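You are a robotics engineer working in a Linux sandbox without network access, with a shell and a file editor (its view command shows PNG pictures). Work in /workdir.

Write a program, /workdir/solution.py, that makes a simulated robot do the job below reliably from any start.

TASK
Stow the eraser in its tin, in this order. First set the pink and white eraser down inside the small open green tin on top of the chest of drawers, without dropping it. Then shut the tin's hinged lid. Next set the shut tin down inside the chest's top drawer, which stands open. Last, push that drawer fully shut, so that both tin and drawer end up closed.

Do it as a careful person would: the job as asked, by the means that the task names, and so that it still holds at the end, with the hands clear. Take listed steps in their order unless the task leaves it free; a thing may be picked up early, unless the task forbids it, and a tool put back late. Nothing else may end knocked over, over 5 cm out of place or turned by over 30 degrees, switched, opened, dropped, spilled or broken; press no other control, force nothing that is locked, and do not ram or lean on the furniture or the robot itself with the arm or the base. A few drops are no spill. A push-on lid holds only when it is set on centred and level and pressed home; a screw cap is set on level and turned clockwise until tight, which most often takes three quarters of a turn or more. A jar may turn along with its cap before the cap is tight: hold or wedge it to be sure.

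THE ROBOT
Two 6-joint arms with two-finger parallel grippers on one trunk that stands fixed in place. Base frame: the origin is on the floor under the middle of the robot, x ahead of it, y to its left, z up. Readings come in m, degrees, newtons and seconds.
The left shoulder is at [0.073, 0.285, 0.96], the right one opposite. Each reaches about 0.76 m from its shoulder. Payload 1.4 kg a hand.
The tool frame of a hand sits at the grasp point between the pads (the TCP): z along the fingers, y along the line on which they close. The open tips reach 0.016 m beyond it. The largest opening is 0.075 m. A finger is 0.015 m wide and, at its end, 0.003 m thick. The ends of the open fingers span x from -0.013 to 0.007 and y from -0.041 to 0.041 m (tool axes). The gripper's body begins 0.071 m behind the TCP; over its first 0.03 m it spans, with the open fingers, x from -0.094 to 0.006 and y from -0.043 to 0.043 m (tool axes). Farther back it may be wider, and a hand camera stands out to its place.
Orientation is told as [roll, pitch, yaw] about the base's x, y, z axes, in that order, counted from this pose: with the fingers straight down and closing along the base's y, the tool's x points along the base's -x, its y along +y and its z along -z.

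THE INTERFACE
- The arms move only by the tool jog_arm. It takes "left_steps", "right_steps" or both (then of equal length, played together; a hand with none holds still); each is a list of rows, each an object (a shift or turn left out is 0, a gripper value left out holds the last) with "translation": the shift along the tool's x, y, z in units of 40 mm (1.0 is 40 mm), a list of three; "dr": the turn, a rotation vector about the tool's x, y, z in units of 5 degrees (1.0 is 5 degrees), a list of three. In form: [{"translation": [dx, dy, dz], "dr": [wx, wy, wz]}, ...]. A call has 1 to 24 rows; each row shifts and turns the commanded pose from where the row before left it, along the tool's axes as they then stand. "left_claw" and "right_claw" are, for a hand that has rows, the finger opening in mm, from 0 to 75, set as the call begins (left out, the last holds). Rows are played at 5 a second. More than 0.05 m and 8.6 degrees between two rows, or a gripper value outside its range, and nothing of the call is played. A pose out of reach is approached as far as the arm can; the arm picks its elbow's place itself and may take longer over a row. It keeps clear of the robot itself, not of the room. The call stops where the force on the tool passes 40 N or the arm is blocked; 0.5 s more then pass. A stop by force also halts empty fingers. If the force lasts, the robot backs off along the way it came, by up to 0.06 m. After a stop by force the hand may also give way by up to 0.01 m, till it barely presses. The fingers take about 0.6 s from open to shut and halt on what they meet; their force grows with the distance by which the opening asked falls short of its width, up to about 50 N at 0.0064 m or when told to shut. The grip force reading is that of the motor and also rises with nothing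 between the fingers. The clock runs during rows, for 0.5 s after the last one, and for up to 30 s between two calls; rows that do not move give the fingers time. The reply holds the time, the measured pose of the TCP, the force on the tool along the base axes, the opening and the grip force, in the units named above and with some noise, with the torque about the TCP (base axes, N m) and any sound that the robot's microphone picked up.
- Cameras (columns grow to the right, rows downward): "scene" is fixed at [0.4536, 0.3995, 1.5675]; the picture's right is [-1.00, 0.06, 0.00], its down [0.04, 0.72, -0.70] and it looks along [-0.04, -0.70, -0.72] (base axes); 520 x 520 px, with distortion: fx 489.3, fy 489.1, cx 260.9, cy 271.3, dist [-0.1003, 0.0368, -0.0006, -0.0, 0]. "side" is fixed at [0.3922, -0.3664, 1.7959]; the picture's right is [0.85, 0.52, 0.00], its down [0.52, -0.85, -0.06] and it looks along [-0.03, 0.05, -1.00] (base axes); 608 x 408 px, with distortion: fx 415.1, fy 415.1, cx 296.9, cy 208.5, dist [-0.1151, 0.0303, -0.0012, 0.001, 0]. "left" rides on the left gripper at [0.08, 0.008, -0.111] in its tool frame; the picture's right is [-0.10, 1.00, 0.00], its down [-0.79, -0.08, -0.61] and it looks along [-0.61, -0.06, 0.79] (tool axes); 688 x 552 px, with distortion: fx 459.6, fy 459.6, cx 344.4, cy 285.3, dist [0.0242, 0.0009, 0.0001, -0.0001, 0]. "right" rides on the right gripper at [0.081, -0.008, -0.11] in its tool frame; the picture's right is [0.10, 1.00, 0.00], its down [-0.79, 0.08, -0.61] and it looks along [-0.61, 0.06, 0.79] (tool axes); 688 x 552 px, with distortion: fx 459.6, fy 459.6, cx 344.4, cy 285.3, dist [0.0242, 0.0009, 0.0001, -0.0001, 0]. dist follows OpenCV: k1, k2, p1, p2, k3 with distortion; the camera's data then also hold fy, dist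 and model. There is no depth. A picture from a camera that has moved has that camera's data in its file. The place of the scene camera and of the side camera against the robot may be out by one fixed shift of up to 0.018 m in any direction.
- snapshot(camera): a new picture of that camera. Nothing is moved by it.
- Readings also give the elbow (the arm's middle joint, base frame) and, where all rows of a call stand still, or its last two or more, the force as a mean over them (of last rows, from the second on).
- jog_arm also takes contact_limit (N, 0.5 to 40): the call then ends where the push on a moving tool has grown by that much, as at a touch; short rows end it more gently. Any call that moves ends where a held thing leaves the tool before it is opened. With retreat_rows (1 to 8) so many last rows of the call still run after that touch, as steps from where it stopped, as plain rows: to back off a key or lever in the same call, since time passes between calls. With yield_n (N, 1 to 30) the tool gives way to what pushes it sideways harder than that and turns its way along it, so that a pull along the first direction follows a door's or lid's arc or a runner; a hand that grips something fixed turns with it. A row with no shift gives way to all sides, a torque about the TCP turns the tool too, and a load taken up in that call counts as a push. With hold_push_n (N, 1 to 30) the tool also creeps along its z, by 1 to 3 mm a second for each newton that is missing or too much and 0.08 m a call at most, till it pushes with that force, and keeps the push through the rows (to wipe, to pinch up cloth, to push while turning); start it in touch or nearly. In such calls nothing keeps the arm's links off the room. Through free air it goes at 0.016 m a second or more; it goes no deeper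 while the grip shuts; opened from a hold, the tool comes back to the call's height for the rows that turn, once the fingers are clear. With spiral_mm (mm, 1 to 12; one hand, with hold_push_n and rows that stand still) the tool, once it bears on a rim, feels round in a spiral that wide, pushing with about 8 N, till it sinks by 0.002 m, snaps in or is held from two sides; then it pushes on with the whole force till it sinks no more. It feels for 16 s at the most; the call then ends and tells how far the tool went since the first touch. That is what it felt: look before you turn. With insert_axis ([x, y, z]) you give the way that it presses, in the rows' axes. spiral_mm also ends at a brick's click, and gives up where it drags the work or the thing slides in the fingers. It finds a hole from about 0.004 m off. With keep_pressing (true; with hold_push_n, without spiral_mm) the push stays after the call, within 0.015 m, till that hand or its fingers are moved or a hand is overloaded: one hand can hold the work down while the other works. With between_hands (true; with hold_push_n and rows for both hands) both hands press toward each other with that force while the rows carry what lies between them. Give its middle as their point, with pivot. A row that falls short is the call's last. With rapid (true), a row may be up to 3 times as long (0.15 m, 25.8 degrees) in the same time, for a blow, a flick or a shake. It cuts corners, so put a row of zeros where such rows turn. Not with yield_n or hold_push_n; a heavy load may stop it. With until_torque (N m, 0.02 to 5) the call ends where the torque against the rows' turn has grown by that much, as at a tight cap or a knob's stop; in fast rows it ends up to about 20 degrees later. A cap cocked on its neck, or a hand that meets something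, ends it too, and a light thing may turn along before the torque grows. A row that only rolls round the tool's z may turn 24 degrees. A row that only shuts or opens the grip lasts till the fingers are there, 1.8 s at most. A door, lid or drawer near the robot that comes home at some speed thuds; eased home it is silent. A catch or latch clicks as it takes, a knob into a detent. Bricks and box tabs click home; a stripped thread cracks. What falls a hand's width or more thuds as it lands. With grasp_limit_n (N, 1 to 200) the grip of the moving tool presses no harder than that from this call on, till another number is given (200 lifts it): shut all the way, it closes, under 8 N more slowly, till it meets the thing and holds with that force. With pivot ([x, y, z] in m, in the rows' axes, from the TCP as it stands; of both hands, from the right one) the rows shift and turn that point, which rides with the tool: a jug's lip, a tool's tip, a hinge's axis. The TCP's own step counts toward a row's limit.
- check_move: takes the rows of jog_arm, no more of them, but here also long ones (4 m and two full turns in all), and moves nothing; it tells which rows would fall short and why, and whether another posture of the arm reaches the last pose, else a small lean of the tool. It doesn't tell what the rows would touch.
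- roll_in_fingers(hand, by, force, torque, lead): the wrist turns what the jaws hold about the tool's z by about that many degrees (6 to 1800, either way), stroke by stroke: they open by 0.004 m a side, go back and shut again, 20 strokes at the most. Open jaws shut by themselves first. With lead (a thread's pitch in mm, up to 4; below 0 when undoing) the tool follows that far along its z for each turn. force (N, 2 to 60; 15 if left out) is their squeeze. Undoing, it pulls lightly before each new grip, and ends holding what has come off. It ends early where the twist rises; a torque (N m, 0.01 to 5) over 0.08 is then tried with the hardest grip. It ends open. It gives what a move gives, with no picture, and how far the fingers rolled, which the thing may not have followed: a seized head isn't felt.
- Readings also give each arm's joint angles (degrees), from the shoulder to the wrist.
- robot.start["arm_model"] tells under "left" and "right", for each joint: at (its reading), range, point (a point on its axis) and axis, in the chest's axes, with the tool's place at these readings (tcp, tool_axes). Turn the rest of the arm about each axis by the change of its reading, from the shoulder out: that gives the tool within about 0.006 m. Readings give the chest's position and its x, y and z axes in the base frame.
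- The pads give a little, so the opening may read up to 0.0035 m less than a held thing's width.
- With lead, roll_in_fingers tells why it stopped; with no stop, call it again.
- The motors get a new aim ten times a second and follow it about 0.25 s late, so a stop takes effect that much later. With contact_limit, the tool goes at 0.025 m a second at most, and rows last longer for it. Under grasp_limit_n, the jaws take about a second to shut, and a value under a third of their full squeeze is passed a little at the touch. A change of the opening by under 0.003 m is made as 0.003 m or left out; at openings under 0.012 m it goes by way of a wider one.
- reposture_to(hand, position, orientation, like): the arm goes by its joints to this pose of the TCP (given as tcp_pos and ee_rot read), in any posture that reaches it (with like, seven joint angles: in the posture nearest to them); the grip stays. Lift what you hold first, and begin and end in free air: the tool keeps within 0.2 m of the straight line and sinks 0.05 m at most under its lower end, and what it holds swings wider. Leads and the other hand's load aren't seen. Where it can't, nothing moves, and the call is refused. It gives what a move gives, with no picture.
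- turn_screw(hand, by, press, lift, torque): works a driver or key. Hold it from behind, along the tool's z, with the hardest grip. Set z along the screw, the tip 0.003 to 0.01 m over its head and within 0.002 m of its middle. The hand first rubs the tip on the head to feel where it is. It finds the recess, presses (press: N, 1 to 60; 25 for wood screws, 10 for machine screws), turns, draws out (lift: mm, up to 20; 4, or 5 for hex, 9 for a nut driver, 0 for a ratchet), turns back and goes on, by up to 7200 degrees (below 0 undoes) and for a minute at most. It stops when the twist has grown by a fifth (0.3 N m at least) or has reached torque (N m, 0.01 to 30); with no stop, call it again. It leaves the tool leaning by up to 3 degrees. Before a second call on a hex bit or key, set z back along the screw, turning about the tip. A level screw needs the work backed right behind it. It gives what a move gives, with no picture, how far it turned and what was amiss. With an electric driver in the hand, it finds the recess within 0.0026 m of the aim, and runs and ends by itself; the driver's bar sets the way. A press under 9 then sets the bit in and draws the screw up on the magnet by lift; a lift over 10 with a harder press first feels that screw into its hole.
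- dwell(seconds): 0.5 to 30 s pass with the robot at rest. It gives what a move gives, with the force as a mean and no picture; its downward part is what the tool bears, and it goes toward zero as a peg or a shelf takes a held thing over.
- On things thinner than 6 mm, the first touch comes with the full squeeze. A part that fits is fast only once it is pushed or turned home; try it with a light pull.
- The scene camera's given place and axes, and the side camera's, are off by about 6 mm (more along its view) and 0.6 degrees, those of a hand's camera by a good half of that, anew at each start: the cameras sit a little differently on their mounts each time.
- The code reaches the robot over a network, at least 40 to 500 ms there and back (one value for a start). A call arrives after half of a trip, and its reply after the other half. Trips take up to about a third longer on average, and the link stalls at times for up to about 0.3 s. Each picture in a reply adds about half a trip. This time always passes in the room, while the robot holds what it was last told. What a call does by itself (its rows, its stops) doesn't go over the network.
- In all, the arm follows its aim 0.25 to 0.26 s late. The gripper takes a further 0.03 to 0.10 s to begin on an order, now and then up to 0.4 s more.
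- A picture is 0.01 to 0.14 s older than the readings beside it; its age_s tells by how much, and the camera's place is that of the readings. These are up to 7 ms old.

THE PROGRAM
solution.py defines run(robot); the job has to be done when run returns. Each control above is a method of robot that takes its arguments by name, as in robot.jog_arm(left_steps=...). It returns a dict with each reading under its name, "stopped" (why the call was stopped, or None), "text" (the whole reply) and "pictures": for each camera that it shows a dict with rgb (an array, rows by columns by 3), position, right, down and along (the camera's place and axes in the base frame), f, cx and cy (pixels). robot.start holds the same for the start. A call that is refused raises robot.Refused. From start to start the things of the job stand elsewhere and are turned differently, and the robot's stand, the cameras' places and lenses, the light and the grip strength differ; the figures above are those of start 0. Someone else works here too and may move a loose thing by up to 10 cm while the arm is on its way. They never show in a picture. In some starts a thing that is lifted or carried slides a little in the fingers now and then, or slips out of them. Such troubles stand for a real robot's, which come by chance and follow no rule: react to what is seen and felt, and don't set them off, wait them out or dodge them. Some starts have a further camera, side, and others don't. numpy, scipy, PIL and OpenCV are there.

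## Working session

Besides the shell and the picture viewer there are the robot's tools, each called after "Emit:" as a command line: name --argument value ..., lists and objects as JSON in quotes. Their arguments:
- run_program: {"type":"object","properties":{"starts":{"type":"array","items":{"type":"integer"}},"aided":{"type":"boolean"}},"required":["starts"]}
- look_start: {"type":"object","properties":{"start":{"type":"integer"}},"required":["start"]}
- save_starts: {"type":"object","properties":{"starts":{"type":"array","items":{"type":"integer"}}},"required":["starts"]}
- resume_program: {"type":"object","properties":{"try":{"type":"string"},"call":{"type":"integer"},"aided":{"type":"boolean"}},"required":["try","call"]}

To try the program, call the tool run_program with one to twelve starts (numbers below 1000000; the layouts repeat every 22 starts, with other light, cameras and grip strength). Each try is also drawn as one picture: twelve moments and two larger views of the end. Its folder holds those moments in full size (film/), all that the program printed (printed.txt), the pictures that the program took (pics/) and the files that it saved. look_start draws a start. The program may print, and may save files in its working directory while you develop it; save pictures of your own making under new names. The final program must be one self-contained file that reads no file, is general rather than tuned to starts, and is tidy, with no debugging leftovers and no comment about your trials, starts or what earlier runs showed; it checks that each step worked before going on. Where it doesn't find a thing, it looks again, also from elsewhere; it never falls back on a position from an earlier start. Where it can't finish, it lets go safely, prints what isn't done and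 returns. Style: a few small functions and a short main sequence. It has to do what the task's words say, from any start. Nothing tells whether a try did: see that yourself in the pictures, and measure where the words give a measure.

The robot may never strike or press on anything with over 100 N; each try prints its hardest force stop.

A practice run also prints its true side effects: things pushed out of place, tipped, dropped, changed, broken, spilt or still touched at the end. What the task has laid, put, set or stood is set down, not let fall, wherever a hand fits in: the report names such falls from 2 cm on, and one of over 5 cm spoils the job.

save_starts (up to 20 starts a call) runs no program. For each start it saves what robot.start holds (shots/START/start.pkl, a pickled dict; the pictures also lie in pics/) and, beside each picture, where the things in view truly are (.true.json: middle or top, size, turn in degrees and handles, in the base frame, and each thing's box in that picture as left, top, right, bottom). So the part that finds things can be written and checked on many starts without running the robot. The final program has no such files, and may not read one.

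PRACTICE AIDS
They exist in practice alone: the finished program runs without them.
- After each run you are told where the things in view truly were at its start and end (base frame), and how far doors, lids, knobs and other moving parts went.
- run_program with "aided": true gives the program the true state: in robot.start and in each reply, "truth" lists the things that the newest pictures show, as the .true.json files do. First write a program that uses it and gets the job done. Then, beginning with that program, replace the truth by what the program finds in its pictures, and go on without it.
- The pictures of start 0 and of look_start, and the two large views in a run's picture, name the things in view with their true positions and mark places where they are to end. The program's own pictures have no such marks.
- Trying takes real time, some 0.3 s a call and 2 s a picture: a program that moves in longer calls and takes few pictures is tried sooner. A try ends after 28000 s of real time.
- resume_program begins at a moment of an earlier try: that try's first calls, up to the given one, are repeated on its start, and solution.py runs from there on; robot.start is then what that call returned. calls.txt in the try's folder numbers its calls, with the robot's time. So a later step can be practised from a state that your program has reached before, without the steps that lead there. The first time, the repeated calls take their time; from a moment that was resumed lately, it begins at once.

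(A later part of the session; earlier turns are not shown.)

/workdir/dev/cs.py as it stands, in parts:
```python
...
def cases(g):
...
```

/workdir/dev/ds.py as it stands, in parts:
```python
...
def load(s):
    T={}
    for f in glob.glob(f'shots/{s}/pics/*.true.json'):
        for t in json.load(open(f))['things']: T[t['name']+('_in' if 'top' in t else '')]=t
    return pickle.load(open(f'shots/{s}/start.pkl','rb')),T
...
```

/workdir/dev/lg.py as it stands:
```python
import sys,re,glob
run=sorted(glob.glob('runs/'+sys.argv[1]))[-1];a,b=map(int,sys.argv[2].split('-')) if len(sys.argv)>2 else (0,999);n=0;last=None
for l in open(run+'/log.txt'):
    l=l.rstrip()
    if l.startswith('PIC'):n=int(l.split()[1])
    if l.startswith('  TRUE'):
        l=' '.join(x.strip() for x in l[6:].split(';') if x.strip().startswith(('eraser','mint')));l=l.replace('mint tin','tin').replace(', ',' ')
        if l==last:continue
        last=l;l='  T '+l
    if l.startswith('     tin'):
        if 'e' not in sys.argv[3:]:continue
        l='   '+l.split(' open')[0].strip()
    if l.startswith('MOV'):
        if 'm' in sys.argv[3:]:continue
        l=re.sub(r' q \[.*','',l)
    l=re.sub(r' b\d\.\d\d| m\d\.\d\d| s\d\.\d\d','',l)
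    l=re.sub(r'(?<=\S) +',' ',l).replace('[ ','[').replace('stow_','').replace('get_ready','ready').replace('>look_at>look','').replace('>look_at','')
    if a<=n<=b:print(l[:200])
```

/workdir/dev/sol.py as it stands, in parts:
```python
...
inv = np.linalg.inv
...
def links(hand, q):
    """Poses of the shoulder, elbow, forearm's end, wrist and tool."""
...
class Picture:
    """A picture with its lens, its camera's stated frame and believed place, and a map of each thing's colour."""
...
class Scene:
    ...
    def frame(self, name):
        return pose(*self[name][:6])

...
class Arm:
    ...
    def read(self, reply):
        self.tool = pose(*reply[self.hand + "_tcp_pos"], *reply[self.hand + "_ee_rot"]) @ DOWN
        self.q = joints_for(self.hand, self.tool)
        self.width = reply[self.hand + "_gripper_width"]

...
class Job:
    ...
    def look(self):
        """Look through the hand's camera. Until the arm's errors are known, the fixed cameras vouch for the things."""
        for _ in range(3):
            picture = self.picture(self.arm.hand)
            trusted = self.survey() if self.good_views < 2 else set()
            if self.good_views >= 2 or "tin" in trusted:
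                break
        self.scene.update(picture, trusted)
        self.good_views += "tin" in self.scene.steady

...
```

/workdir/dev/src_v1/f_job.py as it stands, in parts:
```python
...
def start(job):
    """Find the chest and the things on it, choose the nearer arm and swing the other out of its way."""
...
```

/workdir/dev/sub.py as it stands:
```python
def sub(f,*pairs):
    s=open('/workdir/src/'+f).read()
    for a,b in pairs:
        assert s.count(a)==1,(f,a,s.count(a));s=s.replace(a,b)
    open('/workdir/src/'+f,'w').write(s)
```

```bash
cd /workdir; cat src/c_match.py; grep -E "^PIC" runs/032_start246/log.txt | grep " right " | cut -c1-140; python - <<'E'
import cv2,numpy as np
r='runs/032_start246/'
import re
ns=[int(l.split()[1]) for l in open(r+'log.txt') if l.startswith('PIC') and ' right stow_eraser>set_down' in l]
print(ns)
ims=[cv2.resize(cv2.imread(r+'o%02d.jpg'%n),None,fx=.75,fy=.75) for n in ns[:1]+ns[4:7]]
cv2.imwrite('/tmp/m.png',np.vstack([np.hstack(ims[:2]),np.hstack(ims[2:4])]))
E
```

```text
def likely_places(picture, camera, name):
    """Places on the chest's top or in its drawer where a patch of about the thing's colour and size shows."""
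    box, mask = SHAPES[name][0], np.uint8(picture.colour[name] * picture.clear > 0.5)
    _, _, stats, middles = cv2.connectedComponentsWithStats(cv2.morphologyEx(mask, cv2.MORPH_CLOSE, np.ones((5, 5))))
    for (pixel, area), floor in itertools.product(zip(middles[1:], stats[1:, 4]), (0, DRAWER_FLOOR)):
        x, y, _ = picture.point_at(camera, pixel, box.centre[2])
        point = picture.point_at(camera, pixel, floor + box.centre[2])
        size = area * (np.linalg.norm(point - camera[:3, 3]) / picture.focal[0]) ** 2 / np.prod(2 * box.half[:2])
        in_sight = x < 0.02 and -0.15 < point[0] < 0.15 and name in TRACKED if floor else -0.03 < x < 0.48
        if in_sight and abs(y) < 0.43 and area > 20 and 0.1 < size < 4:
            yield np.r_[point[:2], floor]


def match_outline(picture, camera, name, states, least_seen):
    """Slide each state's silhouette over the colour map, near where it falls: (score, best state moved there)."""
    eye = inv(camera)
    points = np.vstack([carry(frame, box.points) for frame, box in parts(name, states[0])])
    middle = np.r_[states[0][:2], points[:, 2].mean()]
    pixel = picture.pixels(carry(eye, [middle]))[0]
    radius = np.linalg.norm(points - middle, axis=1).max()
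    zoom = 26 * np.linalg.norm(middle - camera[:3, 3]) / picture.focal[0] / radius
    window = pixel + (np.dstack(np.mgrid[:112, :112][::-1]) - 56) / zoom
    clear = sample(picture.clear, window, 0)
    spectra = rfft2([(2 * sample(picture.colour[name], window) - 1) * clear, clear])
    best = (0, states[0])
    for state in states:
        inside = np.zeros((72, 72), np.float32)
        for frame, box in parts(name, state):
            paint(inside, (picture.pixels(carry(eye @ frame, box.points)) - pixel) * zoom + 36, 1)
        if name in BLANKS:
            face, way = BLANKS[name]
            frame = eye @ pose(*state[:6])
            if frame[:3, :3] @ way @ carry(frame, face[0]) < 0:
                paint(inside, (picture.pixels(carry(frame, face)) - pixel) * zoom + 36, 0)
        ring = cv2.dilate(inside, np.ones((11, 11))) - inside
        if name == "tin":
            inside -= 0.8 * cv2.erode(inside, np.ones((11, 11)))
        template = (inside / max(inside.sum(), 1) - ring / max(ring.sum(), 1)) / 2
        match, seen = irfft2(spectra * rfft2([template, np.abs(template)], clear.shape).conj())[:, :41, :41]
        _, score, _, shift = cv2.minMaxLoc(match / seen.clip(least_seen))
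        if score > best[0]:
            place = picture.point_at(camera, pixel + (np.array(shift) - 20) / zoom, middle[2])
            best = score, np.r_[place[:2], state[2:]]
    return best


def match_any_turn(picture, camera, name, place):
    """The thing's best match near a place, at first in coarse steps of its turn and its lid, then in fine ones."""
    coarse, fine = ((LID_OPEN, 50, 0), range(0, LID_OPEN + 1, 15)) if name == "tin" else ((0,), (0,))
    states = [np.r_[place, 0, 0, yaw, lid] for yaw in range(0, 360, 12) for lid in coarse]
    score, state = match_outline(picture, camera, name, states, 0.9)
    if score < 0.4:
        return score, state
    states = [np.r_[state[:5], state[5] + yaw, lid] for yaw in (0, -4, 4, -8, 8, 180, 176, 184) for lid in fine]
    return match_outline(picture, camera, name, states, 0.9)


def whiteness(picture, frame):
    """How much the end of an eraser in this pose looks white rather than like bare wood; nan if it is hidden."""
    spots = picture.pixels(carry(frame, [[x, y, 0.012] for x in (-0.023, -0.018, -0.013) for y in (-0.006, 0, 0.006)]))
    if sample(picture.clear, spots, 0).mean() < 0.6:
        return math.nan
    _, points, inward = outline(picture, [(frame, ERASER.points)])
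    end = points[:, 0] < -0.012
    rim = picture.pixels(carry(frame, points[end]))
    inside, outside, top = (np.log(sample(picture.rgb, pixels)[0] + 4)
                            for pixels in (rim + 2 * inward[end], rim - 2 * inward[end], spots))
    return 10 * np.median(top[:, 2] - top[:, 1]) + math.log(np.abs(inside - outside).mean() + 0.01) / 2


def right_way_round(picture, camera, state, leaning):
    """The eraser's state, turned round about its pink part if the other end looks whiter by more than the leaning."""
    other = np.r_[unpose(pose(*state[:6]) @ pose(2 * PINK_PART.centre[0], yaw=180)), 0]
    this, that = (whiteness(picture, inv(camera) @ pose(*option[:6])) for option in (state, other))
    return state if np.nan_to_num(this - that) + leaning >= 0 else other


def outline(picture, solids, gap=0):
    """Points round convex solids, this gap clear of the others: (solid's index, point in its frame, inward way)."""
    hulls, found = [], []
    for frame, points in solids:
        pixels = picture.pixels(carry(frame, points)).astype(np.float32)
        order = cv2.convexHull(pixels, returnPoints=False).ravel()
        order = np.r_[order, order[0]]
        hulls.append((pixels[order], points[order]))
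    for index, (pixels, points) in enumerate(hulls):
        steps = np.diff(pixels, axis=0)
        run = np.r_[0, np.cumsum(np.linalg.norm(steps, axis=1))]
        for at in np.arange(1, run[-1], max(3, run[-1] / 100)):
            i = np.searchsorted(run, at) - 1
            share = (at - run[i]) / (run[i + 1] - run[i])
            pixel = tuple(map(float, pixels[i] + share * steps[i]))
            if all(cv2.pointPolygonTest(other, pixel, True) < -gap for other, _ in hulls if other is not pixels):
                found.append((index, *(points[i] + share * (points[i + 1] - points[i])),
                              *(steps[i, ::-1] * [-1, 1] / (run[i + 1] - run[i]))))
    found = np.reshape(found, (-1, 6))
    return found[:, 0].astype(int), found[:, 1:4], found[:, 4:]


def snap_to_edges(picture, name, clear, pixels, inward, reach):
    """Find the edge near each pixel, after the common shift that suits all best: (edge pixels, which were found)."""
    offsets = np.arange(-reach - 7, reach + 8)
    line = pixels[:, None] + offsets[:, None] * inward[:, None]
    sideways = inward[:, None, ::-1] * [1.5, -1.5]
    rgb, colour = (sum(sample(image, line + k * sideways) for k in (-1, 0, 1)) / 3
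                   for image in (picture.rgb, picture.colour[name]))
    slope = np.linalg.norm(rgb[:, 4:-2] - rgb[:, 2:-4], axis=-1)
    strength = np.sqrt(slope * ramp(colour[:, 6:] - colour[:, :-6], 0.1, 0.6))
    clear = sample(clear, line, 0)
    strength *= np.minimum(clear[:, 6:], clear[:, :-6])
    offsets, rows = offsets[3:-3], np.arange(len(pixels))
    shifts = np.mgrid[-reach:reach + 1, -reach:reach + 1].reshape(2, -1).T
    shifts = shifts[np.linalg.norm(shifts, axis=1) <= reach]
    blurred = cv2.GaussianBlur(strength, (0, 1), 1 + reach / 8)
    votes = blurred[rows, np.rint(shifts @ inward.T).astype(int) + reach + 4].sum(axis=1)
    expected = inward @ shifts[np.argmax(votes * (1 - 0.2 * np.sum(shifts ** 2, axis=1) / reach ** 2))]
    peaks = (slope[:, 1:-1] >= slope[:, :-2]) & (slope[:, 1:-1] >= slope[:, 2:])
    weight = strength[:, 1:-1] * peaks * np.exp(-((offsets[1:-1] - expected[:, None]) / (3 + reach / 3)) ** 2)
    at = weight.argmax(axis=1) + 1
    before, peak, after = (slope[rows, at + k] for k in (-1, 0, 1))
    offset = offsets[at] + np.clip((after - before) / np.maximum(4 * peak - 2 * before - 2 * after, 1e-6), -0.5, 0.5)
    return pixels + offset[:, None] * inward, weight.max(axis=1) > 1.5
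PIC 9 right get_ready>find>look_at>look 0.4s seen t steady t 5 f86/100 t145/151 c1/1
PIC 16 right get_ready>find>look_at>look 0.3s seen ct steady ct 14 t166/174 c14/14
PIC 17 right get_ready>find>look_at>look 0.5s seen et steady et 14 e77/78 t131/140 c10/10
PIC 18 right get_ready>look_at>look 0.2s seen c steady c 1 c37/37
PIC 19 right get_ready>look_at>look 0.3s seen cet steady cet 11 e28/32 t110/112 c97/103
PIC 22 right stow_eraser>pick_up>look 0.3s seen cet steady cet 6 e84/84 t62/63 c45/49
PIC 23 right stow_eraser>pick_up>look 0.4s seen cet steady cet 2 e88/88 t47/47 c14/14
PIC 24 right stow_eraser>pick_up>look 0.3s seen e steady e 1 e32/32 c0/0
PIC 25 right stow_eraser>set_down>look 0.4s seen e steady e 0 e32/32 c0/0
PIC 30 right stow_eraser>find>look_at>look 0.5s seen cet steady cet 3 t104/111 e32/32 c16/17
PIC 31 right stow_eraser>set_down>look 0.5s seen e steady e 0 e32/32 c0/0
PIC 36 right stow_eraser>find>look_at>look 0.4s seen cet steady cet 6 t125/133 e32/32 c15/20
PIC 37 right stow_eraser>set_down>look 0.3s seen e steady e 0 e32/32 c0/0
PIC 42 right stow_eraser>find>look_at>look 0.4s seen cet steady cet 4 t106/109 e32/32 c13/13
PIC 43 right stow_eraser>set_down>look 0.3s seen e steady e 1 e32/32 c1/2
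PIC 48 right stow_eraser>find>look_at>look 0.3s seen cet steady cet 4 t114/118 e32/32 c16/20
PIC 49 right stow_eraser>set_down>look 0.3s seen e steady e 1 e32/32 c0/2
PIC 54 right stow_eraser>find>look_at>look 0.2s seen et steady et 4 t103/106 e32/32 c10/10
PIC 55 right stow_eraser>set_down>look 0.5s seen cet steady cet 11 t109/137 e32/32 c15/15
PIC 56 right stow_eraser>set_down>look 0.5s seen et steady et 7 t108/118 e32/32 c0/0
PIC 57 right stow_eraser>set_down>look 0.4s seen et steady et 3 e80/81 t124/143 c0/0
PIC 58 right shut_lid>look 0.4s seen cet steady cet 22 e65/80 t128/139 c19/19
PIC 59 right shut_lid>find>look_at>look 0.2s seen ct steady ct 4 t98/104 c24/24
PIC 60 right shut_lid>find>look_at>look 0.2s seen ct steady ct 6 t99/101 c23/24
PIC 61 right stow_tin>pick_up>look 0.3s seen t steady t 11 t80/93 c8/8
PIC 62 right stow_tin>pick_up>look 0.2s seen t steady t 5 t94/102 c0/1
PIC 63 right stow_tin>pick_up>look 0.2s seen t steady t 4 t64/73 c0/0
PIC 64 right stow_tin>set_down>look 0.2s seen ct steady ct 27 t62/74 c46/46
PIC 65 right stow_tin>set_down>look 0.2s seen ct steady ct 6 t65/74 c44/44
PIC 66 right stow_tin>set_down>look 0.2s seen ct steady ct 4 t45/55 c43/43
[25, 31, 37, 43, 49, 55, 56, 57]
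```

View /tmp/m.png

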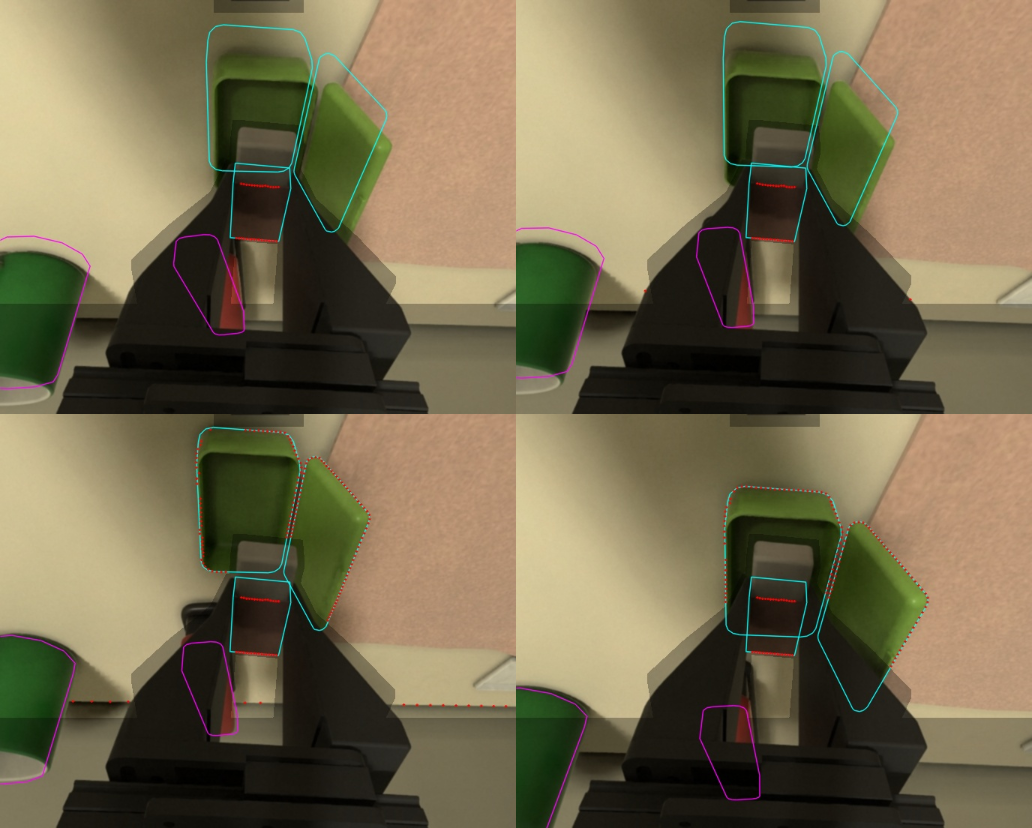

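```bash
cd /workdir; python dev/lg.py 032_start246 24-32 | cut -c1-220;  python dev/lg.py 032_start246 54-57 | cut -c1-220; grep -A0 "^MOV stow_eraser>set_down" runs/032_start246/log.txt | sed 's/.* q / q /' ; python - <<'E'
import pickle,numpy as np,sys
sys.path.insert(0,'dev'); import sol
np.set_printoptions(precision=4,suppress=True)
C=pickle.load(open('runs/032_start246/cases.pkl','rb'))
for c in C:
    if c['cam']=='right':
        d=c['data'];A=c['state']['arm'];p=sol.Picture('right',d)
        T=sol.links('right',A['q'])[-1]; T2=p.frame@sol.inv(A['mount'])
        print(c['n'],d.get('age_s'),(T2-T)[:3,3]*1e3)
E
```

```text
PIC 24 right eraser>pick_up>look 0.3s seen e steady e 1 e32/32 c0/0
MOV eraser>set_down t57 ok at [166.9 -115.3 88.8] [4.6 -12.1 2.8] err [0. -0. -2.7] F [-10.5 -6.6 -2.6] w 22.0
  T eraser: [0.57 -0.425 0.868] yaw -42.0 tilt 4 tin lid: 105.0 tin: [0.578 -0.429 0.813] yaw -40.0 tilt 0
PIC 25 right eraser>set_down>look 0.4s seen e steady e 0 e32/32 c0/0
  T eraser: [0.575 -0.427 0.876] yaw -42.0 tilt 5 tin lid: 105.0 tin: [0.578 -0.429 0.813] yaw -40.0 tilt 0
PIC 26 scene eraser>set_down>survey 0.2s seen c steady c 0 c88/109
PIC 27 side eraser>set_down>survey 0.3s seen c steady c 0 c156/159
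PIC 28 scene survey 0.3s seen c steady c 0 c92/110
PIC 29 side survey 0.3s seen c steady c 0 c161/165
MOV eraser>find t61 ok at [137.7 -135.1 129.4] [-0.2 -17.8 30.2] err [0. -0.1 -0.6] F [10.8 6.2 1.2] w 22.0
  T eraser: [0.544 -0.419 0.915] yaw -15.0 tilt 7 tin lid: 105.0 tin: [0.578 -0.429 0.813] yaw -40.0 tilt 0
PIC 30 right eraser>find 0.5s seen cet steady cet 3 t104/111 e32/32 c16/17
MOV eraser>set_down t64 ok at [166.4 -116.2 91.1] [4.4 -12.2 3.6] err [-0.6 -1.1 -0.3] F [-11.6 -6.4 -3. ] w 22.0
  T eraser: [0.568 -0.423 0.868] yaw -41.0 tilt 4 tin lid: 105.0 tin: [0.578 -0.429 0.813] yaw -40.0 tilt 0
PIC 31 right eraser>set_down>look 0.5s seen e steady e 0 e32/32 c0/0
  T eraser: [0.576 -0.425 0.881] yaw -41.0 tilt 6 tin lid: 105.0 tin: [0.578 -0.429 0.813] yaw -40.0 tilt 0
PIC 32 scene eraser>set_down>survey 0.2s seen c steady c 0 c94/112
PIC 54 right eraser>find 0.2s seen et steady et 4 t103/106 e32/32 c10/10
MOV eraser>set_down t90 ok at [168. -114.8 96.9] [5.3 -13.9 3. ] err [0.8 0.2 5.7] F [-13.3 -7.1 -2.7] w 22.0
  T eraser: [0.579 -0.425 0.887] yaw -41.0 tilt 7 tin lid: 105.0 tin: [0.578 -0.429 0.813] yaw -40.0 tilt 0
PIC 55 right eraser>set_down>look 0.5s seen cet steady cet 11 t109/137 e32/32 c15/15
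MOV eraser>set_down t92 ok at [164.2 -116.7 56.6] [2.8 -9.8 3.8] err [-2.9 -1.7 -5. ] F [-6.7 -3.3 -2. ] w 22.0
  T eraser: [0.573 -0.426 0.845] yaw -41.0 tilt 3 tin lid: 105.0 tin: [0.578 -0.429 0.813] yaw -40.0 tilt 0
PIC 56 right eraser>set_down>look 0.5s seen et steady et 7 t108/118 e32/32 c0/0
MOV eraser>set_down t94 ok at [166.2 -115.3 45.6] [3.1 -9.9 3.7] err [-0.7 -0.2 -0.9] F [6.7 5. 0.5] w 22.0
MOV eraser>set_down t96 ok at [167.3 -114.8 22.3] [3.4 -10.4 3.7] err [0.3 0.2 2.9] F [13.2 6.1 -0.4] w 22.0
GRIP eraser>set_down>release 26.5 w 26.0
MOV eraser>set_down t100 ok at [170. -114. 65.2] [4.1 -11.8 3.5] err [2.7 0.8 9.2] F [-9. -5.5 -0.8] w 26.0
  T eraser: [0.579 -0.43 0.81] yaw -41.0 tilt 0 tin lid: 105.0 tin: [0.579 -0.429 0.813] yaw -40.0 tilt 0
PIC 57 right eraser>set_down>look 0.4s seen et steady et 3 e80/81 t124/143 c0/0
GRIP eraser 46.0 w 46.2
GRIP shut_lid 0.0 w 0.0
MOV shut_lid t110 ok at [164.4 -53.7 118.2] [14.2 -15.6 -12.5] err [-0.8 1.5 -1.3] F [10. 5.2 2.1] w 0.0
 q [-15.  62.  31.  71.   2.  27.] b [-0.   0.2 -0.8  0.5  0.   0. ]
--
 q [-15.  62.  30.  71.   2.  26.] b [ 0.   0.6 -1.2  0.9 -0.   0.2]
--
 q [-15.  61.  32.  71.   2.  27.] b [ 0.1  0.7 -1.2  1.3 -0.1  0. ]
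--
 q [-15.  61.  29.  72.   2.  27.] b [-0.1  0.7 -1.2  1.1 -0.2 -0.1]
--
 q [-15.  60.  32.  70.   2.  26.] b [ 0.   0.7 -1.2  1.1 -0.1  0.1]
--
 q [-15.  58.  35.  68.   2.  27.] b [ 0.1  0.7 -1.8  1.1  0.1 -0. ]
--
 q [-15.  65.  31.  70.   3.  27.] b [ 0.   1.  -2.5  1.5 -0.   0. ]
--
 q [-15.  66.  32.  68.   3.  26.] b [-0.   0.3 -1.8  0.8 -0.1 -0.1]
 q [-16.  64.  41.  60.   2.  26.] b [-0.   0.3 -1.8  0.8 -0.1 -0.1]
--
 q [-16.  64.  32.  68.   2.  26.] b [ 0.1  1.  -2.5  1.5  0.1 -0. ]
9 0.036 [-0.3983  0.4335 -3.8138]
16 0.045 [0.358  0.5472 0.1193]
17 0.047 [ 0.2091 -0.3624  0.4271]
18 0.049 [ 0.964  -0.6012  0.5294]
19 0.035 [ 0.4633 -0.1167  0.187 ]
22 0.039 [0.6798 0.182  0.3044]
23 0.035 [ 0.5379 -0.0372  0.4259]
24 0.037 [0.7137 0.112  0.2958]
25 0.029 [-0.1007 -0.0062 -0.4216]
30 0.02 [-0.9454  0.2085 -1.6548]
31 0.03 [-0.0205 -0.1406  0.3297]
36 0.048 [ 0.5254 -0.1312  0.2896]
37 0.035 [ 0.1802 -0.2563 -0.8619]
42 0.039 [-0.005  -0.0498 -0.6392]
43 0.026 [-0.2828  0.2251 -0.5519]
48 0.034 [ 0.5347 -0.3173  0.174 ]
49 0.041 [ 0.7164 -0.3917  0.6026]
54 0.029 [ 0.1399 -0.3111 -0.0376]
55 0.03 [ 0.7995 -0.1558  0.9868]
56 0.047 [ 0.2807 -0.1642  0.1407]
57 0.027 [ 0.4125 -0.1928  0.3099]
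58 0.035 [-0.1277 -0.111  -0.5443]
59 0.022 [ 0.6842 -0.0632  0.9034]
60 0.037 [ 0.8014  0.4945 -0.0388]
61 0.032 [ 0.408  -0.4459  0.396 ]
62 0.025 [ 0.1517 -0.3324  0.2289]
63 0.041 [ 0.3151 -0.445   0.6104]
64 0.036 [0.5043 0.653  0.1113]
65 0.03 [0.501  0.3764 0.0624]
66 0.027 [0.4765 0.8706 0.4276]
```

```bash
cd /workdir; sed -n 30,62p runs/032_start246/calls.txt | cut -c1-200
```

```text
30 33.8 s snapshot
31 34.1 s snapshot
32 37.4 s jog_arm
33 41.1 s jog_arm
34 41.2 s snapshot
35 43.9 s jog_arm
36 44.0 s snapshot
37 47.3 s jog_arm
38 48.5 s jog_arm
39 51.8 s jog_arm
40 53.4 s jog_arm
41 53.5 s snapshot
42 56.8 s jog_arm
43 56.8 s snapshot
44 57.4 s snapshot
45 57.7 s snapshot
46 58.1 s snapshot
47 58.6 s snapshot
48 61.0 s jog_arm
49 61.0 s snapshot
50 63.8 s jog_arm
51 63.8 s snapshot
52 64.5 s snapshot
53 64.8 s snapshot
54 65.2 s snapshot
55 65.6 s snapshot
56 68.0 s jog_arm
57 68.0 s snapshot
58 70.7 s jog_arm
59 70.8 s snapshot
60 71.2 s snapshot
61 71.6 s snapshot
62 72.3 s snapshot
```

```bash
cd /workdir; cat > solution.py <<'E'
import time
def run(robot):
    def show(r, tag):
        tr = r.get('truth') or []
        tr = tr.get('things', tr) if isinstance(tr, dict) else tr
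        e = [(t.get('centre'), t.get('tilt')) for t in tr if t['name'] == 'eraser']
        print(tag, r.get('clock'), r.get('right_tcp_pos'), r.get('right_joint angles'), r.get('right_ft_force'), e)
    show(robot.start, 'start')
    for i in range(14):
        show(robot.snapshot(camera='right'), 'snap')
E
```

```text
(no output)
```

Emit:
resume_program --try "032_start246" --call 42 --aided true

```text
start 246: the program ran to its end; ended at 58 s after 14 calls; force stops 0; side effects: eraser is still touched; picture: runs/033_start246/film.png
truly, at the start (base frame, m): eraser middle [0.464, -0.478, 0.806], turned 16.0 degrees; mint tin top [0.578, -0.429, 0.802], turned -30.0 degrees; mint tin lid middle [0.602, -0.401, 0.849], turned to 105.0 degrees (shut 0.0, open 105.0); mint tin middle [0.578, -0.429, 0.813], turned -40.0 degrees; top chest drawer inside top [0.571, -0.26, 0.653], turned -135.0 degrees; top chest drawer middle [0.528, -0.217, 0.679], slid to 0.17 (shut 0.0, open 0.343)
truly, at the end (base frame, m): eraser middle [0.575, -0.427, 0.876], turned -42.0 degrees; mint tin top [0.578, -0.429, 0.802], turned -30.0 degrees; mint tin lid middle [0.602, -0.401, 0.849], turned to 105.0 degrees (shut 0.0, open 105.0); mint tin middle [0.578, -0.429, 0.813], turned -40.0 degrees; top chest drawer middle [0.528, -0.217, 0.679], slid to 0.17 (shut 0.0, open 0.343); stapler middle [0.693, -0.552, 0.816], turned 145.0 degrees; stapler arm middle [0.692, -0.551, 0.841], turned to -0.0 degrees (shut 0.0, open 9.0); face towel middle [0.707, -0.296, 0.803], its own corners [[0.912, -0.292, 0.803], [0.711, -0.1, 0.806], [0.51, -0.3, 0.803], [0.716, -0.491, 0.803]], 100% lying open; mug middle [0.573, -0.672, 0.847], turned 165.0 degrees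; hairbrush middle [0.706, -0.126, 0.673], turned -135.0 degrees; second chest drawer middle [0.648, -0.337, 0.515], slid to 0.0 (shut 0.0, open 0.343); paint box middle [0.961, -0.254, 0.808], turned -135.0 degrees; wash bowl middle [0.82, -0.064, 0.83], turned 135.0 degrees
truly, parts that move: mint tin lid turns from 0 (shut) to 105 (open) degrees: 105 at the start, 105 to 105 on the way, 105 at the end; top chest drawer slides from 0 (shut) to 343 (open) mm: 170 at the start, 170 to 170 on the way, 170 at the end; stapler arm turns from 0 (shut) to 9 (open) degrees: -0 at the start, -0 to -0 on the way, -0 at the end; second chest drawer slides from 0 (shut) to 343 (open) mm: 0 at the start, 0 to 0 on the way, 0 at the end
start 56.8 [0.5769, -0.4272, 0.8936] [-15.3, 61.6, 0.0, 30.7, 70.8, 92.3, 27.2] [-11.5, 2.4, -3.1] [([0.57, -0.425, 0.868], 4)]
snap None None None None [([0.57, -0.425, 0.868], 4)]
snap None None None None [([0.571, -0.426, 0.87], 5)]
snap None None None None [([0.573, -0.426, 0.873], 5)]
snap None None None None [([0.575, -0.427, 0.875], 5)]
snap None None None None [([0.575, -0.427, 0.876], 5)]
snap None None None None [([0.575, -0.427, 0.876], 5)]
snap None None None None [([0.575, -0.427, 0.876], 5)]
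snap None None None None [([0.575, -0.427, 0.876], 5)]
snap None None None None [([0.575, -0.427, 0.876], 5)]
snap None None None None [([0.575, -0.427, 0.876], 5)]
snap None None None None [([0.575, -0.427, 0.876], 5)]
snap None None None None [([0.575, -0.427, 0.876], 5)]
snap None None None None [([0.575, -0.427, 0.876], 5)]
snap None None None None [([0.575, -0.427, 0.876], 5)]
```

```bash
cd /workdir; cat > solution.py <<'E'
import time
def run(robot):
    def show(r, tag):
        tr = r.get('truth') or []
        tr = tr.get('things', tr) if isinstance(tr, dict) else tr
        e = [(t.get('centre'), t.get('tilt')) for t in tr if t['name'] == 'eraser']
        p = (r.get('pictures') or {}).get('right') or {}
        print(tag, r.get('clock'), r.get('right_tcp_pos'), r.get('right_joint angles'), r.get('right_ft_force'), e, p.get('position'), p.get('along'), p.get('age_s'))
    show(robot.start, 'start')
    print(robot.start['text'][-700:])
    for i in range(7):
        show(robot.snapshot(camera='right'), 'snap')
    show(robot.dwell(seconds=0.5), 'dwell')
E
```

```text
(no output)
```

Emit:
resume_program --try "032_start246" --call 42 --aided true

```text
start 246: the program ran to its end; ended at 59 s after 8 calls; force stops 0; side effects: eraser is still touched; picture: runs/034_start246/film.png
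truly, at the start (base frame, m): eraser middle [0.464, -0.478, 0.806], turned 16.0 degrees; mint tin top [0.578, -0.429, 0.802], turned -30.0 degrees; mint tin lid middle [0.602, -0.401, 0.849], turned to 105.0 degrees (shut 0.0, open 105.0); mint tin middle [0.578, -0.429, 0.813], turned -40.0 degrees; top chest drawer inside top [0.571, -0.26, 0.653], turned -135.0 degrees; top chest drawer middle [0.528, -0.217, 0.679], slid to 0.17 (shut 0.0, open 0.343)
truly, at the end (base frame, m): eraser middle [0.575, -0.427, 0.876], turned -42.0 degrees; mint tin top [0.578, -0.429, 0.802], turned -30.0 degrees; mint tin lid middle [0.602, -0.401, 0.849], turned to 105.0 degrees (shut 0.0, open 105.0); mint tin middle [0.578, -0.429, 0.813], turned -40.0 degrees; top chest drawer middle [0.528, -0.217, 0.679], slid to 0.17 (shut 0.0, open 0.343); stapler middle [0.693, -0.552, 0.816], turned 145.0 degrees; stapler arm middle [0.692, -0.551, 0.841], turned to -0.0 degrees (shut 0.0, open 9.0); face towel middle [0.707, -0.296, 0.803], its own corners [[0.912, -0.292, 0.803], [0.711, -0.1, 0.806], [0.51, -0.3, 0.803], [0.716, -0.491, 0.803]], 100% lying open; mug middle [0.573, -0.672, 0.847], turned 165.0 degrees; hairbrush middle [0.706, -0.126, 0.673], turned -135.0 degrees; second chest drawer middle [0.648, -0.337, 0.515], slid to 0.0 (shut 0.0, open 0.343); paint box middle [0.961, -0.254, 0.808], turned -135.0 degrees; wash bowl middle [0.82, -0.064, 0.83], turned 135.0 degrees
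truly, parts that move: mint tin lid turns from 0 (shut) to 105 (open) degrees: 105 at the start, 105 to 105 on the way, 105 at the end; top chest drawer slides from 0 (shut) to 343 (open) mm: 170 at the start, 170 to 170 on the way, 170 at the end; stapler arm turns from 0 (shut) to 9 (open) degrees: -0 at the start, -0 to -0 on the way, -0 at the end; second chest drawer slides from 0 (shut) to 343 (open) mm: 0 at the start, 0 to 0 on the way, 0 at the end
start 56.8 [0.5769, -0.4272, 0.8936] [-15.3, 61.6, 0.0, 30.7, 70.8, 92.3, 27.2] [-11.5, 2.4, -3.1] [([0.57, -0.425, 0.868], 4)] None None None
_ee_rot: [0.6, -0.7, 0.1]
left_ft_force: [-0.3, -0.1, -0.7]
left_torque: [0.03, -0.04, -0.03]
left_gripper_width: 0.075
left_grip_force: 0.0
left_joint angles: [0.0, 35.8, 0.0, 56.1, 87.4, 90.6, 0.1]
left_elbow: [0.2352, 0.2999, 1.174]
right_tcp_pos: [0.5769, -0.4272, 0.8936]
right_ee_rot: [5.9, -16.0, -43.6]
right_ft_force: [-11.5, 2.4, -3.1]
right_torque: [-0.02, -0.08, 0.09]
right_gripper_width: 0.022
right_grip_force: 16.2
right_joint angles: [-15.3, 61.6, 0.0, 30.7, 70.8, 92.3, 27.2]
right_elbow: [0.303, -0.3658, 1.0859]
right joints allow a turn about the tool's z of: [90.0, -150.0]
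chest position: [-0.0001, -0.0001, 0.96]
chest axes: [[1.0, 0.0, 0.0], [0.0, 1.0, 0.0], [0.0, 0.0, 1.0]]
snap None None None None [([0.57, -0.425, 0.868], 4)] [ 0.4853 -0.3666  0.9777] [ 0.6752 -0.449  -0.5852] 0.029
snap None None None None [([0.571, -0.426, 0.87], 5)] [ 0.4848 -0.3664  0.9771] [ 0.673  -0.4482 -0.5883] 0.039
snap None None None None [([0.573, -0.426, 0.872], 5)] [ 0.4848 -0.3664  0.977 ] [ 0.6728 -0.4481 -0.5886] 0.039
snap None None None None [([0.575, -0.427, 0.875], 5)] [ 0.4851 -0.3664  0.9777] [ 0.6756 -0.4489 -0.5848] 0.049
snap None None None None [([0.575, -0.427, 0.876], 5)] [ 0.4856 -0.3664  0.9786] [ 0.6777 -0.4493 -0.5821] 0.039
snap None None None None [([0.575, -0.427, 0.876], 5)] [ 0.4857 -0.3664  0.9786] [ 0.6778 -0.4493 -0.582 ] 0.048
snap None None None None [([0.575, -0.427, 0.876], 5)] [ 0.4858 -0.3663  0.9788] [ 0.6782 -0.4494 -0.5814] 0.038
dwell 58.5 [0.5769, -0.4269, 0.8944] [-15.3, 61.7, 0.0, 30.4, 71.0, 92.2, 27.2] [-4.7, 0.8, -1.0] [([0.575, -0.427, 0.876], 5)] None None None
```

```bash
cd /workdir; export OMP_NUM_THREADS=1 OPENBLAS_NUM_THREADS=1
python - <<'E'
import sys; sys.path.insert(0,'dev')
from sub import sub
sub('g_job.py',
('''        """Look through the hand's camera. Until the arm's errors are known, the fixed cameras vouch for the things."""
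        for _ in range(3):
''','''        """Look from the hand at rest. Until the arm's errors are known, the fixed cameras vouch for the things."""
        self.arm.read(self.robot.dwell(seconds=0.6))
        for _ in range(3):
'''))
E
bash dev/mk.sh; awk 'length>120' dev/sol.py; tail -3 solution.py
```

```text
    try: _run(_Robot(robot))
    except Exception: _log(_tb.format_exc()); print(_tb.format_exc()[-600:])
    finally: _pk.dump(_CASES, open('cases.pkl', 'wb'))
```

Emit:
run_program --starts '[246,247,240,243,250,236]' --aided true

```text
start 246: the program ran to its end; ended at 191 s after 117 calls; force stops 0; side effects: none; picture: runs/035_start246/film.png
truly, at the start (base frame, m): eraser middle [0.464, -0.478, 0.806], turned 16.0 degrees; mint tin top [0.578, -0.429, 0.802], turned -30.0 degrees; mint tin lid middle [0.602, -0.401, 0.849], turned to 105.0 degrees (shut 0.0, open 105.0); mint tin middle [0.578, -0.429, 0.813], turned -40.0 degrees; top chest drawer inside top [0.571, -0.26, 0.653], turned -135.0 degrees; top chest drawer middle [0.528, -0.217, 0.679], slid to 0.17 (shut 0.0, open 0.343)
truly, at the end (base frame, m): eraser middle [0.539, -0.371, 0.663], turned 45.0 degrees; mint tin top [0.539, -0.374, 0.654], turned 56.0 degrees; mint tin lid middle [0.539, -0.374, 0.683], turned to -0.0 degrees (shut 0.0, open 105.0); mint tin middle [0.539, -0.374, 0.666], turned 46.0 degrees; top chest drawer middle [0.649, -0.337, 0.679], slid to -0.0 (shut 0.0, open 0.343); face towel middle [0.707, -0.296, 0.803], its own corners [[0.912, -0.292, 0.803], [0.711, -0.1, 0.806], [0.51, -0.3, 0.803], [0.716, -0.491, 0.803]], 100% lying open; wash bowl middle [0.82, -0.064, 0.83], turned 135.0 degrees; hairbrush middle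 [0.827, -0.247, 0.673], turned -135.0 degrees; stapler middle [0.693, -0.552, 0.816], turned 145.0 degrees; second chest drawer middle [0.648, -0.337, 0.515], slid to 0.0 (shut 0.0, open 0.343); stapler arm middle [0.692, -0.551, 0.841], turned to -0.0 degrees (shut 0.0, open 9.0)
truly, parts that move: mint tin lid turns from 0 (shut) to 105 (open) degrees: 105 at the start, -0 to 105 on the way, -0 at the end; top chest drawer slides from 0 (shut) to 343 (open) mm: 170 at the start, 0 to 170 on the way, -0 at the end; stapler arm turns from 0 (shut) to 9 (open) degrees: -0 at the start, -0 to -0 on the way, -0 at the end; second chest drawer slides from 0 (shut) to 343 (open) mm: 0 at the start, 0 to 0 on the way, 0 at the end; third chest drawer slides from 0 (shut) to 343 (open) mm: 0 at the start, 0 to 0 on the way, 0 at the end
Done: the eraser is in the shut tin, and the tin in the shut drawer.

start 247: the program ran to its end; ended at 187 s after 103 calls; force stops 0; side effects: none; picture: runs/035_start247/film.png
truly, at the start (base frame, m): eraser middle [0.272, -0.674, 0.806], turned -82.0 degrees; mint tin top [0.233, -0.501, 0.802], turned 80.0 degrees; mint tin lid middle [0.2, -0.488, 0.849], turned to 105.0 degrees (shut 0.0, open 105.0); mint tin middle [0.233, -0.501, 0.813], turned 70.0 degrees; top chest drawer inside top [0.429, -0.33, 0.653], turned -135.0 degrees; top chest drawer middle [0.387, -0.288, 0.679], slid to 0.17 (shut 0.0, open 0.343); mug middle [0.431, -0.742, 0.847], turned 165.0 degrees; stapler middle [0.552, -0.622, 0.816], turned 145.0 degrees; stapler arm middle [0.55, -0.621, 0.841], turned to -0.0 degrees (shut 0.0, open 9.0); wash bowl middle [0.679, -0.134, 0.83], turned 135.0 degrees
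truly, at the end (base frame, m): eraser middle [0.436, -0.404, 0.663], turned -134.0 degrees; mint tin top [0.437, -0.405, 0.654], turned 55.0 degrees; mint tin lid middle [0.437, -0.405, 0.683], turned to -0.0 degrees (shut 0.0, open 105.0); mint tin middle [0.437, -0.405, 0.666], turned 45.0 degrees; top chest drawer middle [0.507, -0.408, 0.679], slid to -0.0 (shut 0.0, open 0.343); face towel middle [0.566, -0.367, 0.803], its own corners [[0.771, -0.362, 0.803], [0.57, -0.171, 0.806], [0.369, -0.371, 0.803], [0.575, -0.562, 0.803]], 100% lying open; wash bowl middle [0.679, -0.134, 0.83], turned 135.0 degrees; hairbrush middle [0.686, -0.318, 0.673], turned -135.0 degrees; second chest drawer middle [0.507, -0.408, 0.515], slid to 0.0 (shut 0.0, open 0.343); stapler middle [0.552, -0.622, 0.816], turned 145.0 degrees; paint box middle [0.82, -0.325, 0.808], turned -135.0 degrees; stapler arm middle [0.55, -0.621, 0.841], turned to -0.0 degrees (shut 0.0, open 9.0)
truly, parts that move: mint tin lid turns from 0 (shut) to 105 (open) degrees: 105 at the start, -0 to 105 on the way, -0 at the end; top chest drawer slides from 0 (shut) to 343 (open) mm: 170 at the start, 0 to 170 on the way, -0 at the end; stapler arm turns from 0 (shut) to 9 (open) degrees: -0 at the start, -0 to -0 on the way, -0 at the end; second chest drawer slides from 0 (shut) to 343 (open) mm: 0 at the start, 0 to 0 on the way, 0 at the end
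Done: the eraser is in the shut tin, and the tin in the shut drawer.

start 240: the program ran to its end; ended at 236 s after 117 calls; force stops 0; side effects: none; picture: runs/035_start240/film.png
truly, at the start (base frame, m): eraser middle [0.346, -0.651, 0.806], turned -96.0 degrees; mint tin top [0.486, -0.568, 0.802], turned 59.0 degrees; mint tin lid middle [0.459, -0.544, 0.849], turned to 105.0 degrees (shut 0.0, open 105.0); mint tin middle [0.486, -0.568, 0.813], turned 49.0 degrees; top chest drawer inside top [0.571, -0.401, 0.653], turned -135.0 degrees; top chest drawer middle [0.528, -0.359, 0.679], slid to 0.17 (shut 0.0, open 0.343)
truly, at the end (base frame, m): eraser middle [0.539, -0.517, 0.663], turned -136.0 degrees; mint tin lid middle [0.539, -0.515, 0.683], turned to -0.0 degrees (shut 0.0, open 105.0); mint tin middle [0.539, -0.515, 0.666], turned 45.0 degrees; top chest drawer middle [0.649, -0.479, 0.679], slid to -0.0 (shut 0.0, open 0.343); face towel middle [0.707, -0.438, 0.803], its own corners [[0.912, -0.433, 0.803], [0.711, -0.241, 0.806], [0.51, -0.441, 0.803], [0.716, -0.633, 0.803]], 100% lying open; wash bowl middle [0.82, -0.205, 0.83], turned 135.0 degrees; hairbrush middle [0.827, -0.388, 0.673], turned -135.0 degrees; stapler middle [0.693, -0.693, 0.816], turned 145.0 degrees; second chest drawer middle [0.648, -0.478, 0.515], slid to 0.0 (shut 0.0, open 0.343); stapler arm middle [0.692, -0.692, 0.841], turned to -0.0 degrees (shut 0.0, open 9.0)
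truly, parts that move: mint tin lid turns from 0 (shut) to 105 (open) degrees: 105 at the start, -0 to 105 on the way, -0 at the end; top chest drawer slides from 0 (shut) to 343 (open) mm: 170 at the start, 0 to 170 on the way, -0 at the end; stapler arm turns from 0 (shut) to 9 (open) degrees: -0 at the start, -0 to -0 on the way, -0 at the end; second chest drawer slides from 0 (shut) to 343 (open) mm: 0 at the start, 0 to 0 on the way, 0 at the end; third chest drawer slides from 0 (shut) to 343 (open) mm: 0 at the start, 0 to 0 on the way, 0 at the end
Done: the eraser is in the shut tin, and the tin in the shut drawer.

start 243: the program ran to its end; ended at 225 s after 105 calls; force stops 0; side effects: none; picture: runs/035_start243/film.png
truly, at the start (base frame, m): eraser middle [0.622, -0.345, 0.806], turned -56.0 degrees; mint tin top [0.533, -0.24, 0.802], turned 176.0 degrees; mint tin lid middle [0.524, -0.275, 0.849], turned to 105.0 degrees (shut 0.0, open 105.0); mint tin middle [0.533, -0.24, 0.813], turned 166.0 degrees; top chest drawer inside top [0.537, -0.03, 0.653], turned -90.0 degrees; top chest drawer middle [0.477, -0.03, 0.679], slid to 0.17 (shut 0.0, open 0.343); face towel middle [0.66, 0.04, 0.803], its own corners [[0.801, 0.188, 0.803], [0.524, 0.182, 0.806], [0.523, -0.101, 0.803], [0.804, -0.091, 0.803]], 100% lying open; hairbrush middle [0.538, 0.16, 0.673], turned -90.0 degrees; wash bowl middle [0.575, 0.285, 0.83], turned 180.0 degrees
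truly, at the end (base frame, m): eraser middle [0.597, -0.129, 0.663], turned -87.0 degrees; mint tin top [0.597, -0.128, 0.654], turned 100.0 degrees; mint tin lid middle [0.597, -0.128, 0.683], turned to -0.0 degrees (shut 0.0, open 105.0); mint tin middle [0.597, -0.128, 0.666], turned 90.0 degrees; top chest drawer middle [0.647, -0.03, 0.679], slid to -0.0 (shut 0.0, open 0.343); face towel middle [0.66, 0.04, 0.803], its own corners [[0.801, 0.188, 0.803], [0.524, 0.182, 0.806], [0.523, -0.101, 0.803], [0.804, -0.091, 0.803]], 100% lying open; wash bowl middle [0.575, 0.285, 0.83], turned 180.0 degrees; hairbrush middle [0.709, 0.16, 0.673], turned -90.0 degrees; stapler middle [0.83, -0.15, 0.816], turned -170.0 degrees; second chest drawer middle [0.647, -0.03, 0.515], slid to 0.0 (shut 0.0, open 0.343); stapler arm middle [0.829, -0.151, 0.841], turned to -0.0 degrees (shut 0.0, open 9.0); paint box middle [0.81, 0.25, 0.808], turned -90.0 degrees
truly, parts that move: mint tin lid turns from 0 (shut) to 105 (open) degrees: 105 at the start, -0 to 105 on the way, -0 at the end; top chest drawer slides from 0 (shut) to 343 (open) mm: 170 at the start, 0 to 170 on the way, -0 at the end; stapler arm turns from 0 (shut) to 9 (open) degrees: -0 at the start, -0 to -0 on the way, -0 at the end; second chest drawer slides from 0 (shut) to 343 (open) mm: 0 at the start, 0 to 0 on the way, 0 at the end
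Done: the eraser is in the shut tin, and the tin in the shut drawer.

start 250: the program ran to its end; ended at 245 s after 106 calls; force stops 0; side effects: none; picture: runs/035_start250/film.png
truly, at the start (base frame, m): eraser middle [0.539, -0.257, 0.806], turned 49.0 degrees; mint tin top [0.533, -0.143, 0.802], turned 173.0 degrees; mint tin lid middle [0.522, -0.178, 0.849], turned to 105.0 degrees (shut 0.0, open 105.0); mint tin middle [0.533, -0.143, 0.813], turned 163.0 degrees; top chest drawer inside top [0.537, -0.03, 0.653], turned -90.0 degrees; top chest drawer middle [0.477, -0.03, 0.679], slid to 0.17 (shut 0.0, open 0.343); wash bowl middle [0.575, 0.285, 0.83], turned 180.0 degrees; hairbrush middle [0.538, 0.16, 0.673], turned -90.0 degrees; face towel middle [0.66, 0.04, 0.803], its own corners [[0.801, 0.188, 0.803], [0.524, 0.182, 0.806], [0.523, -0.101, 0.803], [0.804, -0.091, 0.803]], 100% lying open
truly, at the end (base frame, m): eraser middle [0.594, -0.13, 0.663], turned -87.0 degrees; mint tin lid middle [0.595, -0.128, 0.683], turned to -0.0 degrees (shut 0.0, open 105.0); mint tin middle [0.595, -0.128, 0.666], turned 91.0 degrees; top chest drawer middle [0.647, -0.03, 0.679], slid to -0.0 (shut 0.0, open 0.343); face towel middle [0.66, 0.04, 0.803], its own corners [[0.801, 0.188, 0.803], [0.524, 0.182, 0.806], [0.523, -0.101, 0.803], [0.804, -0.091, 0.803]], 100% lying open; wash bowl middle [0.575, 0.285, 0.83], turned 180.0 degrees; hairbrush middle [0.709, 0.16, 0.673], turned -90.0 degrees; second chest drawer middle [0.647, -0.03, 0.515], slid to 0.0 (shut 0.0, open 0.343); stapler middle [0.83, -0.15, 0.816], turned -170.0 degrees; stapler arm middle [0.829, -0.151, 0.841], turned to -0.0 degrees (shut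 0.0, open 9.0); paint box middle [0.81, 0.25, 0.808], turned -90.0 degrees
truly, parts that move: mint tin lid turns from 0 (shut) to 105 (open) degrees: 105 at the start, -0 to 105 on the way, -0 at the end; top chest drawer slides from 0 (shut) to 343 (open) mm: 170 at the start, 0 to 170 on the way, -0 at the end; stapler arm turns from 0 (shut) to 9 (open) degrees: -0 at the start, -0 to -0 on the way, -0 at the end; second chest drawer slides from 0 (shut) to 343 (open) mm: 0 at the start, 0 to 0 on the way, 0 at the end; third chest drawer slides from 0 (shut) to 343 (open) mm: 0 at the start, 0 to 0 on the way, 0 at the end
Done: the eraser is in the shut tin, and the tin in the shut drawer.

start 236: the program ran to its end; ended at 206 s after 107 calls; force stops 0; side effects: none; picture: runs/035_start236/film.png
truly, at the start (base frame, m): eraser middle [0.438, -0.57, 0.806], turned -35.0 degrees; mint tin top [0.451, -0.431, 0.802], turned 74.0 degrees; mint tin lid middle [0.419, -0.416, 0.849], turned to 105.0 degrees (shut 0.0, open 105.0); mint tin middle [0.451, -0.431, 0.813], turned 64.0 degrees; top chest drawer inside top [0.5, -0.26, 0.653], turned -135.0 degrees; top chest drawer middle [0.458, -0.217, 0.679], slid to 0.17 (shut 0.0, open 0.343); mug middle [0.502, -0.672, 0.847], turned 165.0 degrees
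truly, at the end (base frame, m): eraser middle [0.473, -0.369, 0.663], turned -131.0 degrees; mint tin top [0.473, -0.37, 0.654], turned 56.0 degrees; mint tin lid middle [0.473, -0.37, 0.683], turned to -0.0 degrees (shut 0.0, open 105.0); mint tin middle [0.473, -0.37, 0.666], turned 46.0 degrees; top chest drawer middle [0.578, -0.337, 0.679], slid to -0.0 (shut 0.0, open 0.343); face towel middle [0.636, -0.296, 0.803], its own corners [[0.841, -0.292, 0.803], [0.64, -0.1, 0.806], [0.44, -0.3, 0.803], [0.646, -0.491, 0.803]], 100% lying open; wash bowl middle [0.75, -0.064, 0.83], turned 135.0 degrees; hairbrush middle [0.756, -0.247, 0.673], turned -135.0 degrees; second chest drawer middle [0.577, -0.337, 0.515], slid to 0.0 (shut 0.0, open 0.343); stapler middle [0.622, -0.552, 0.816], turned 145.0 degrees; stapler arm middle [0.621, -0.551, 0.841], turned to -0.0 degrees (shut 0.0, open 9.0)
truly, parts that move: mint tin lid turns from 0 (shut) to 105 (open) degrees: 105 at the start, -0 to 105 on the way, -0 at the end; top chest drawer slides from 0 (shut) to 343 (open) mm: 170 at the start, 0 to 170 on the way, -0 at the end; stapler arm turns from 0 (shut) to 9 (open) degrees: -0 at the start, -0 to -0 on the way, -0 at the end; second chest drawer slides from 0 (shut) to 343 (open) mm: 0 at the start, 0 to 0 on the way, 0 at the end
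Done: the eraser is in the shut tin, and the tin in the shut drawer.
```

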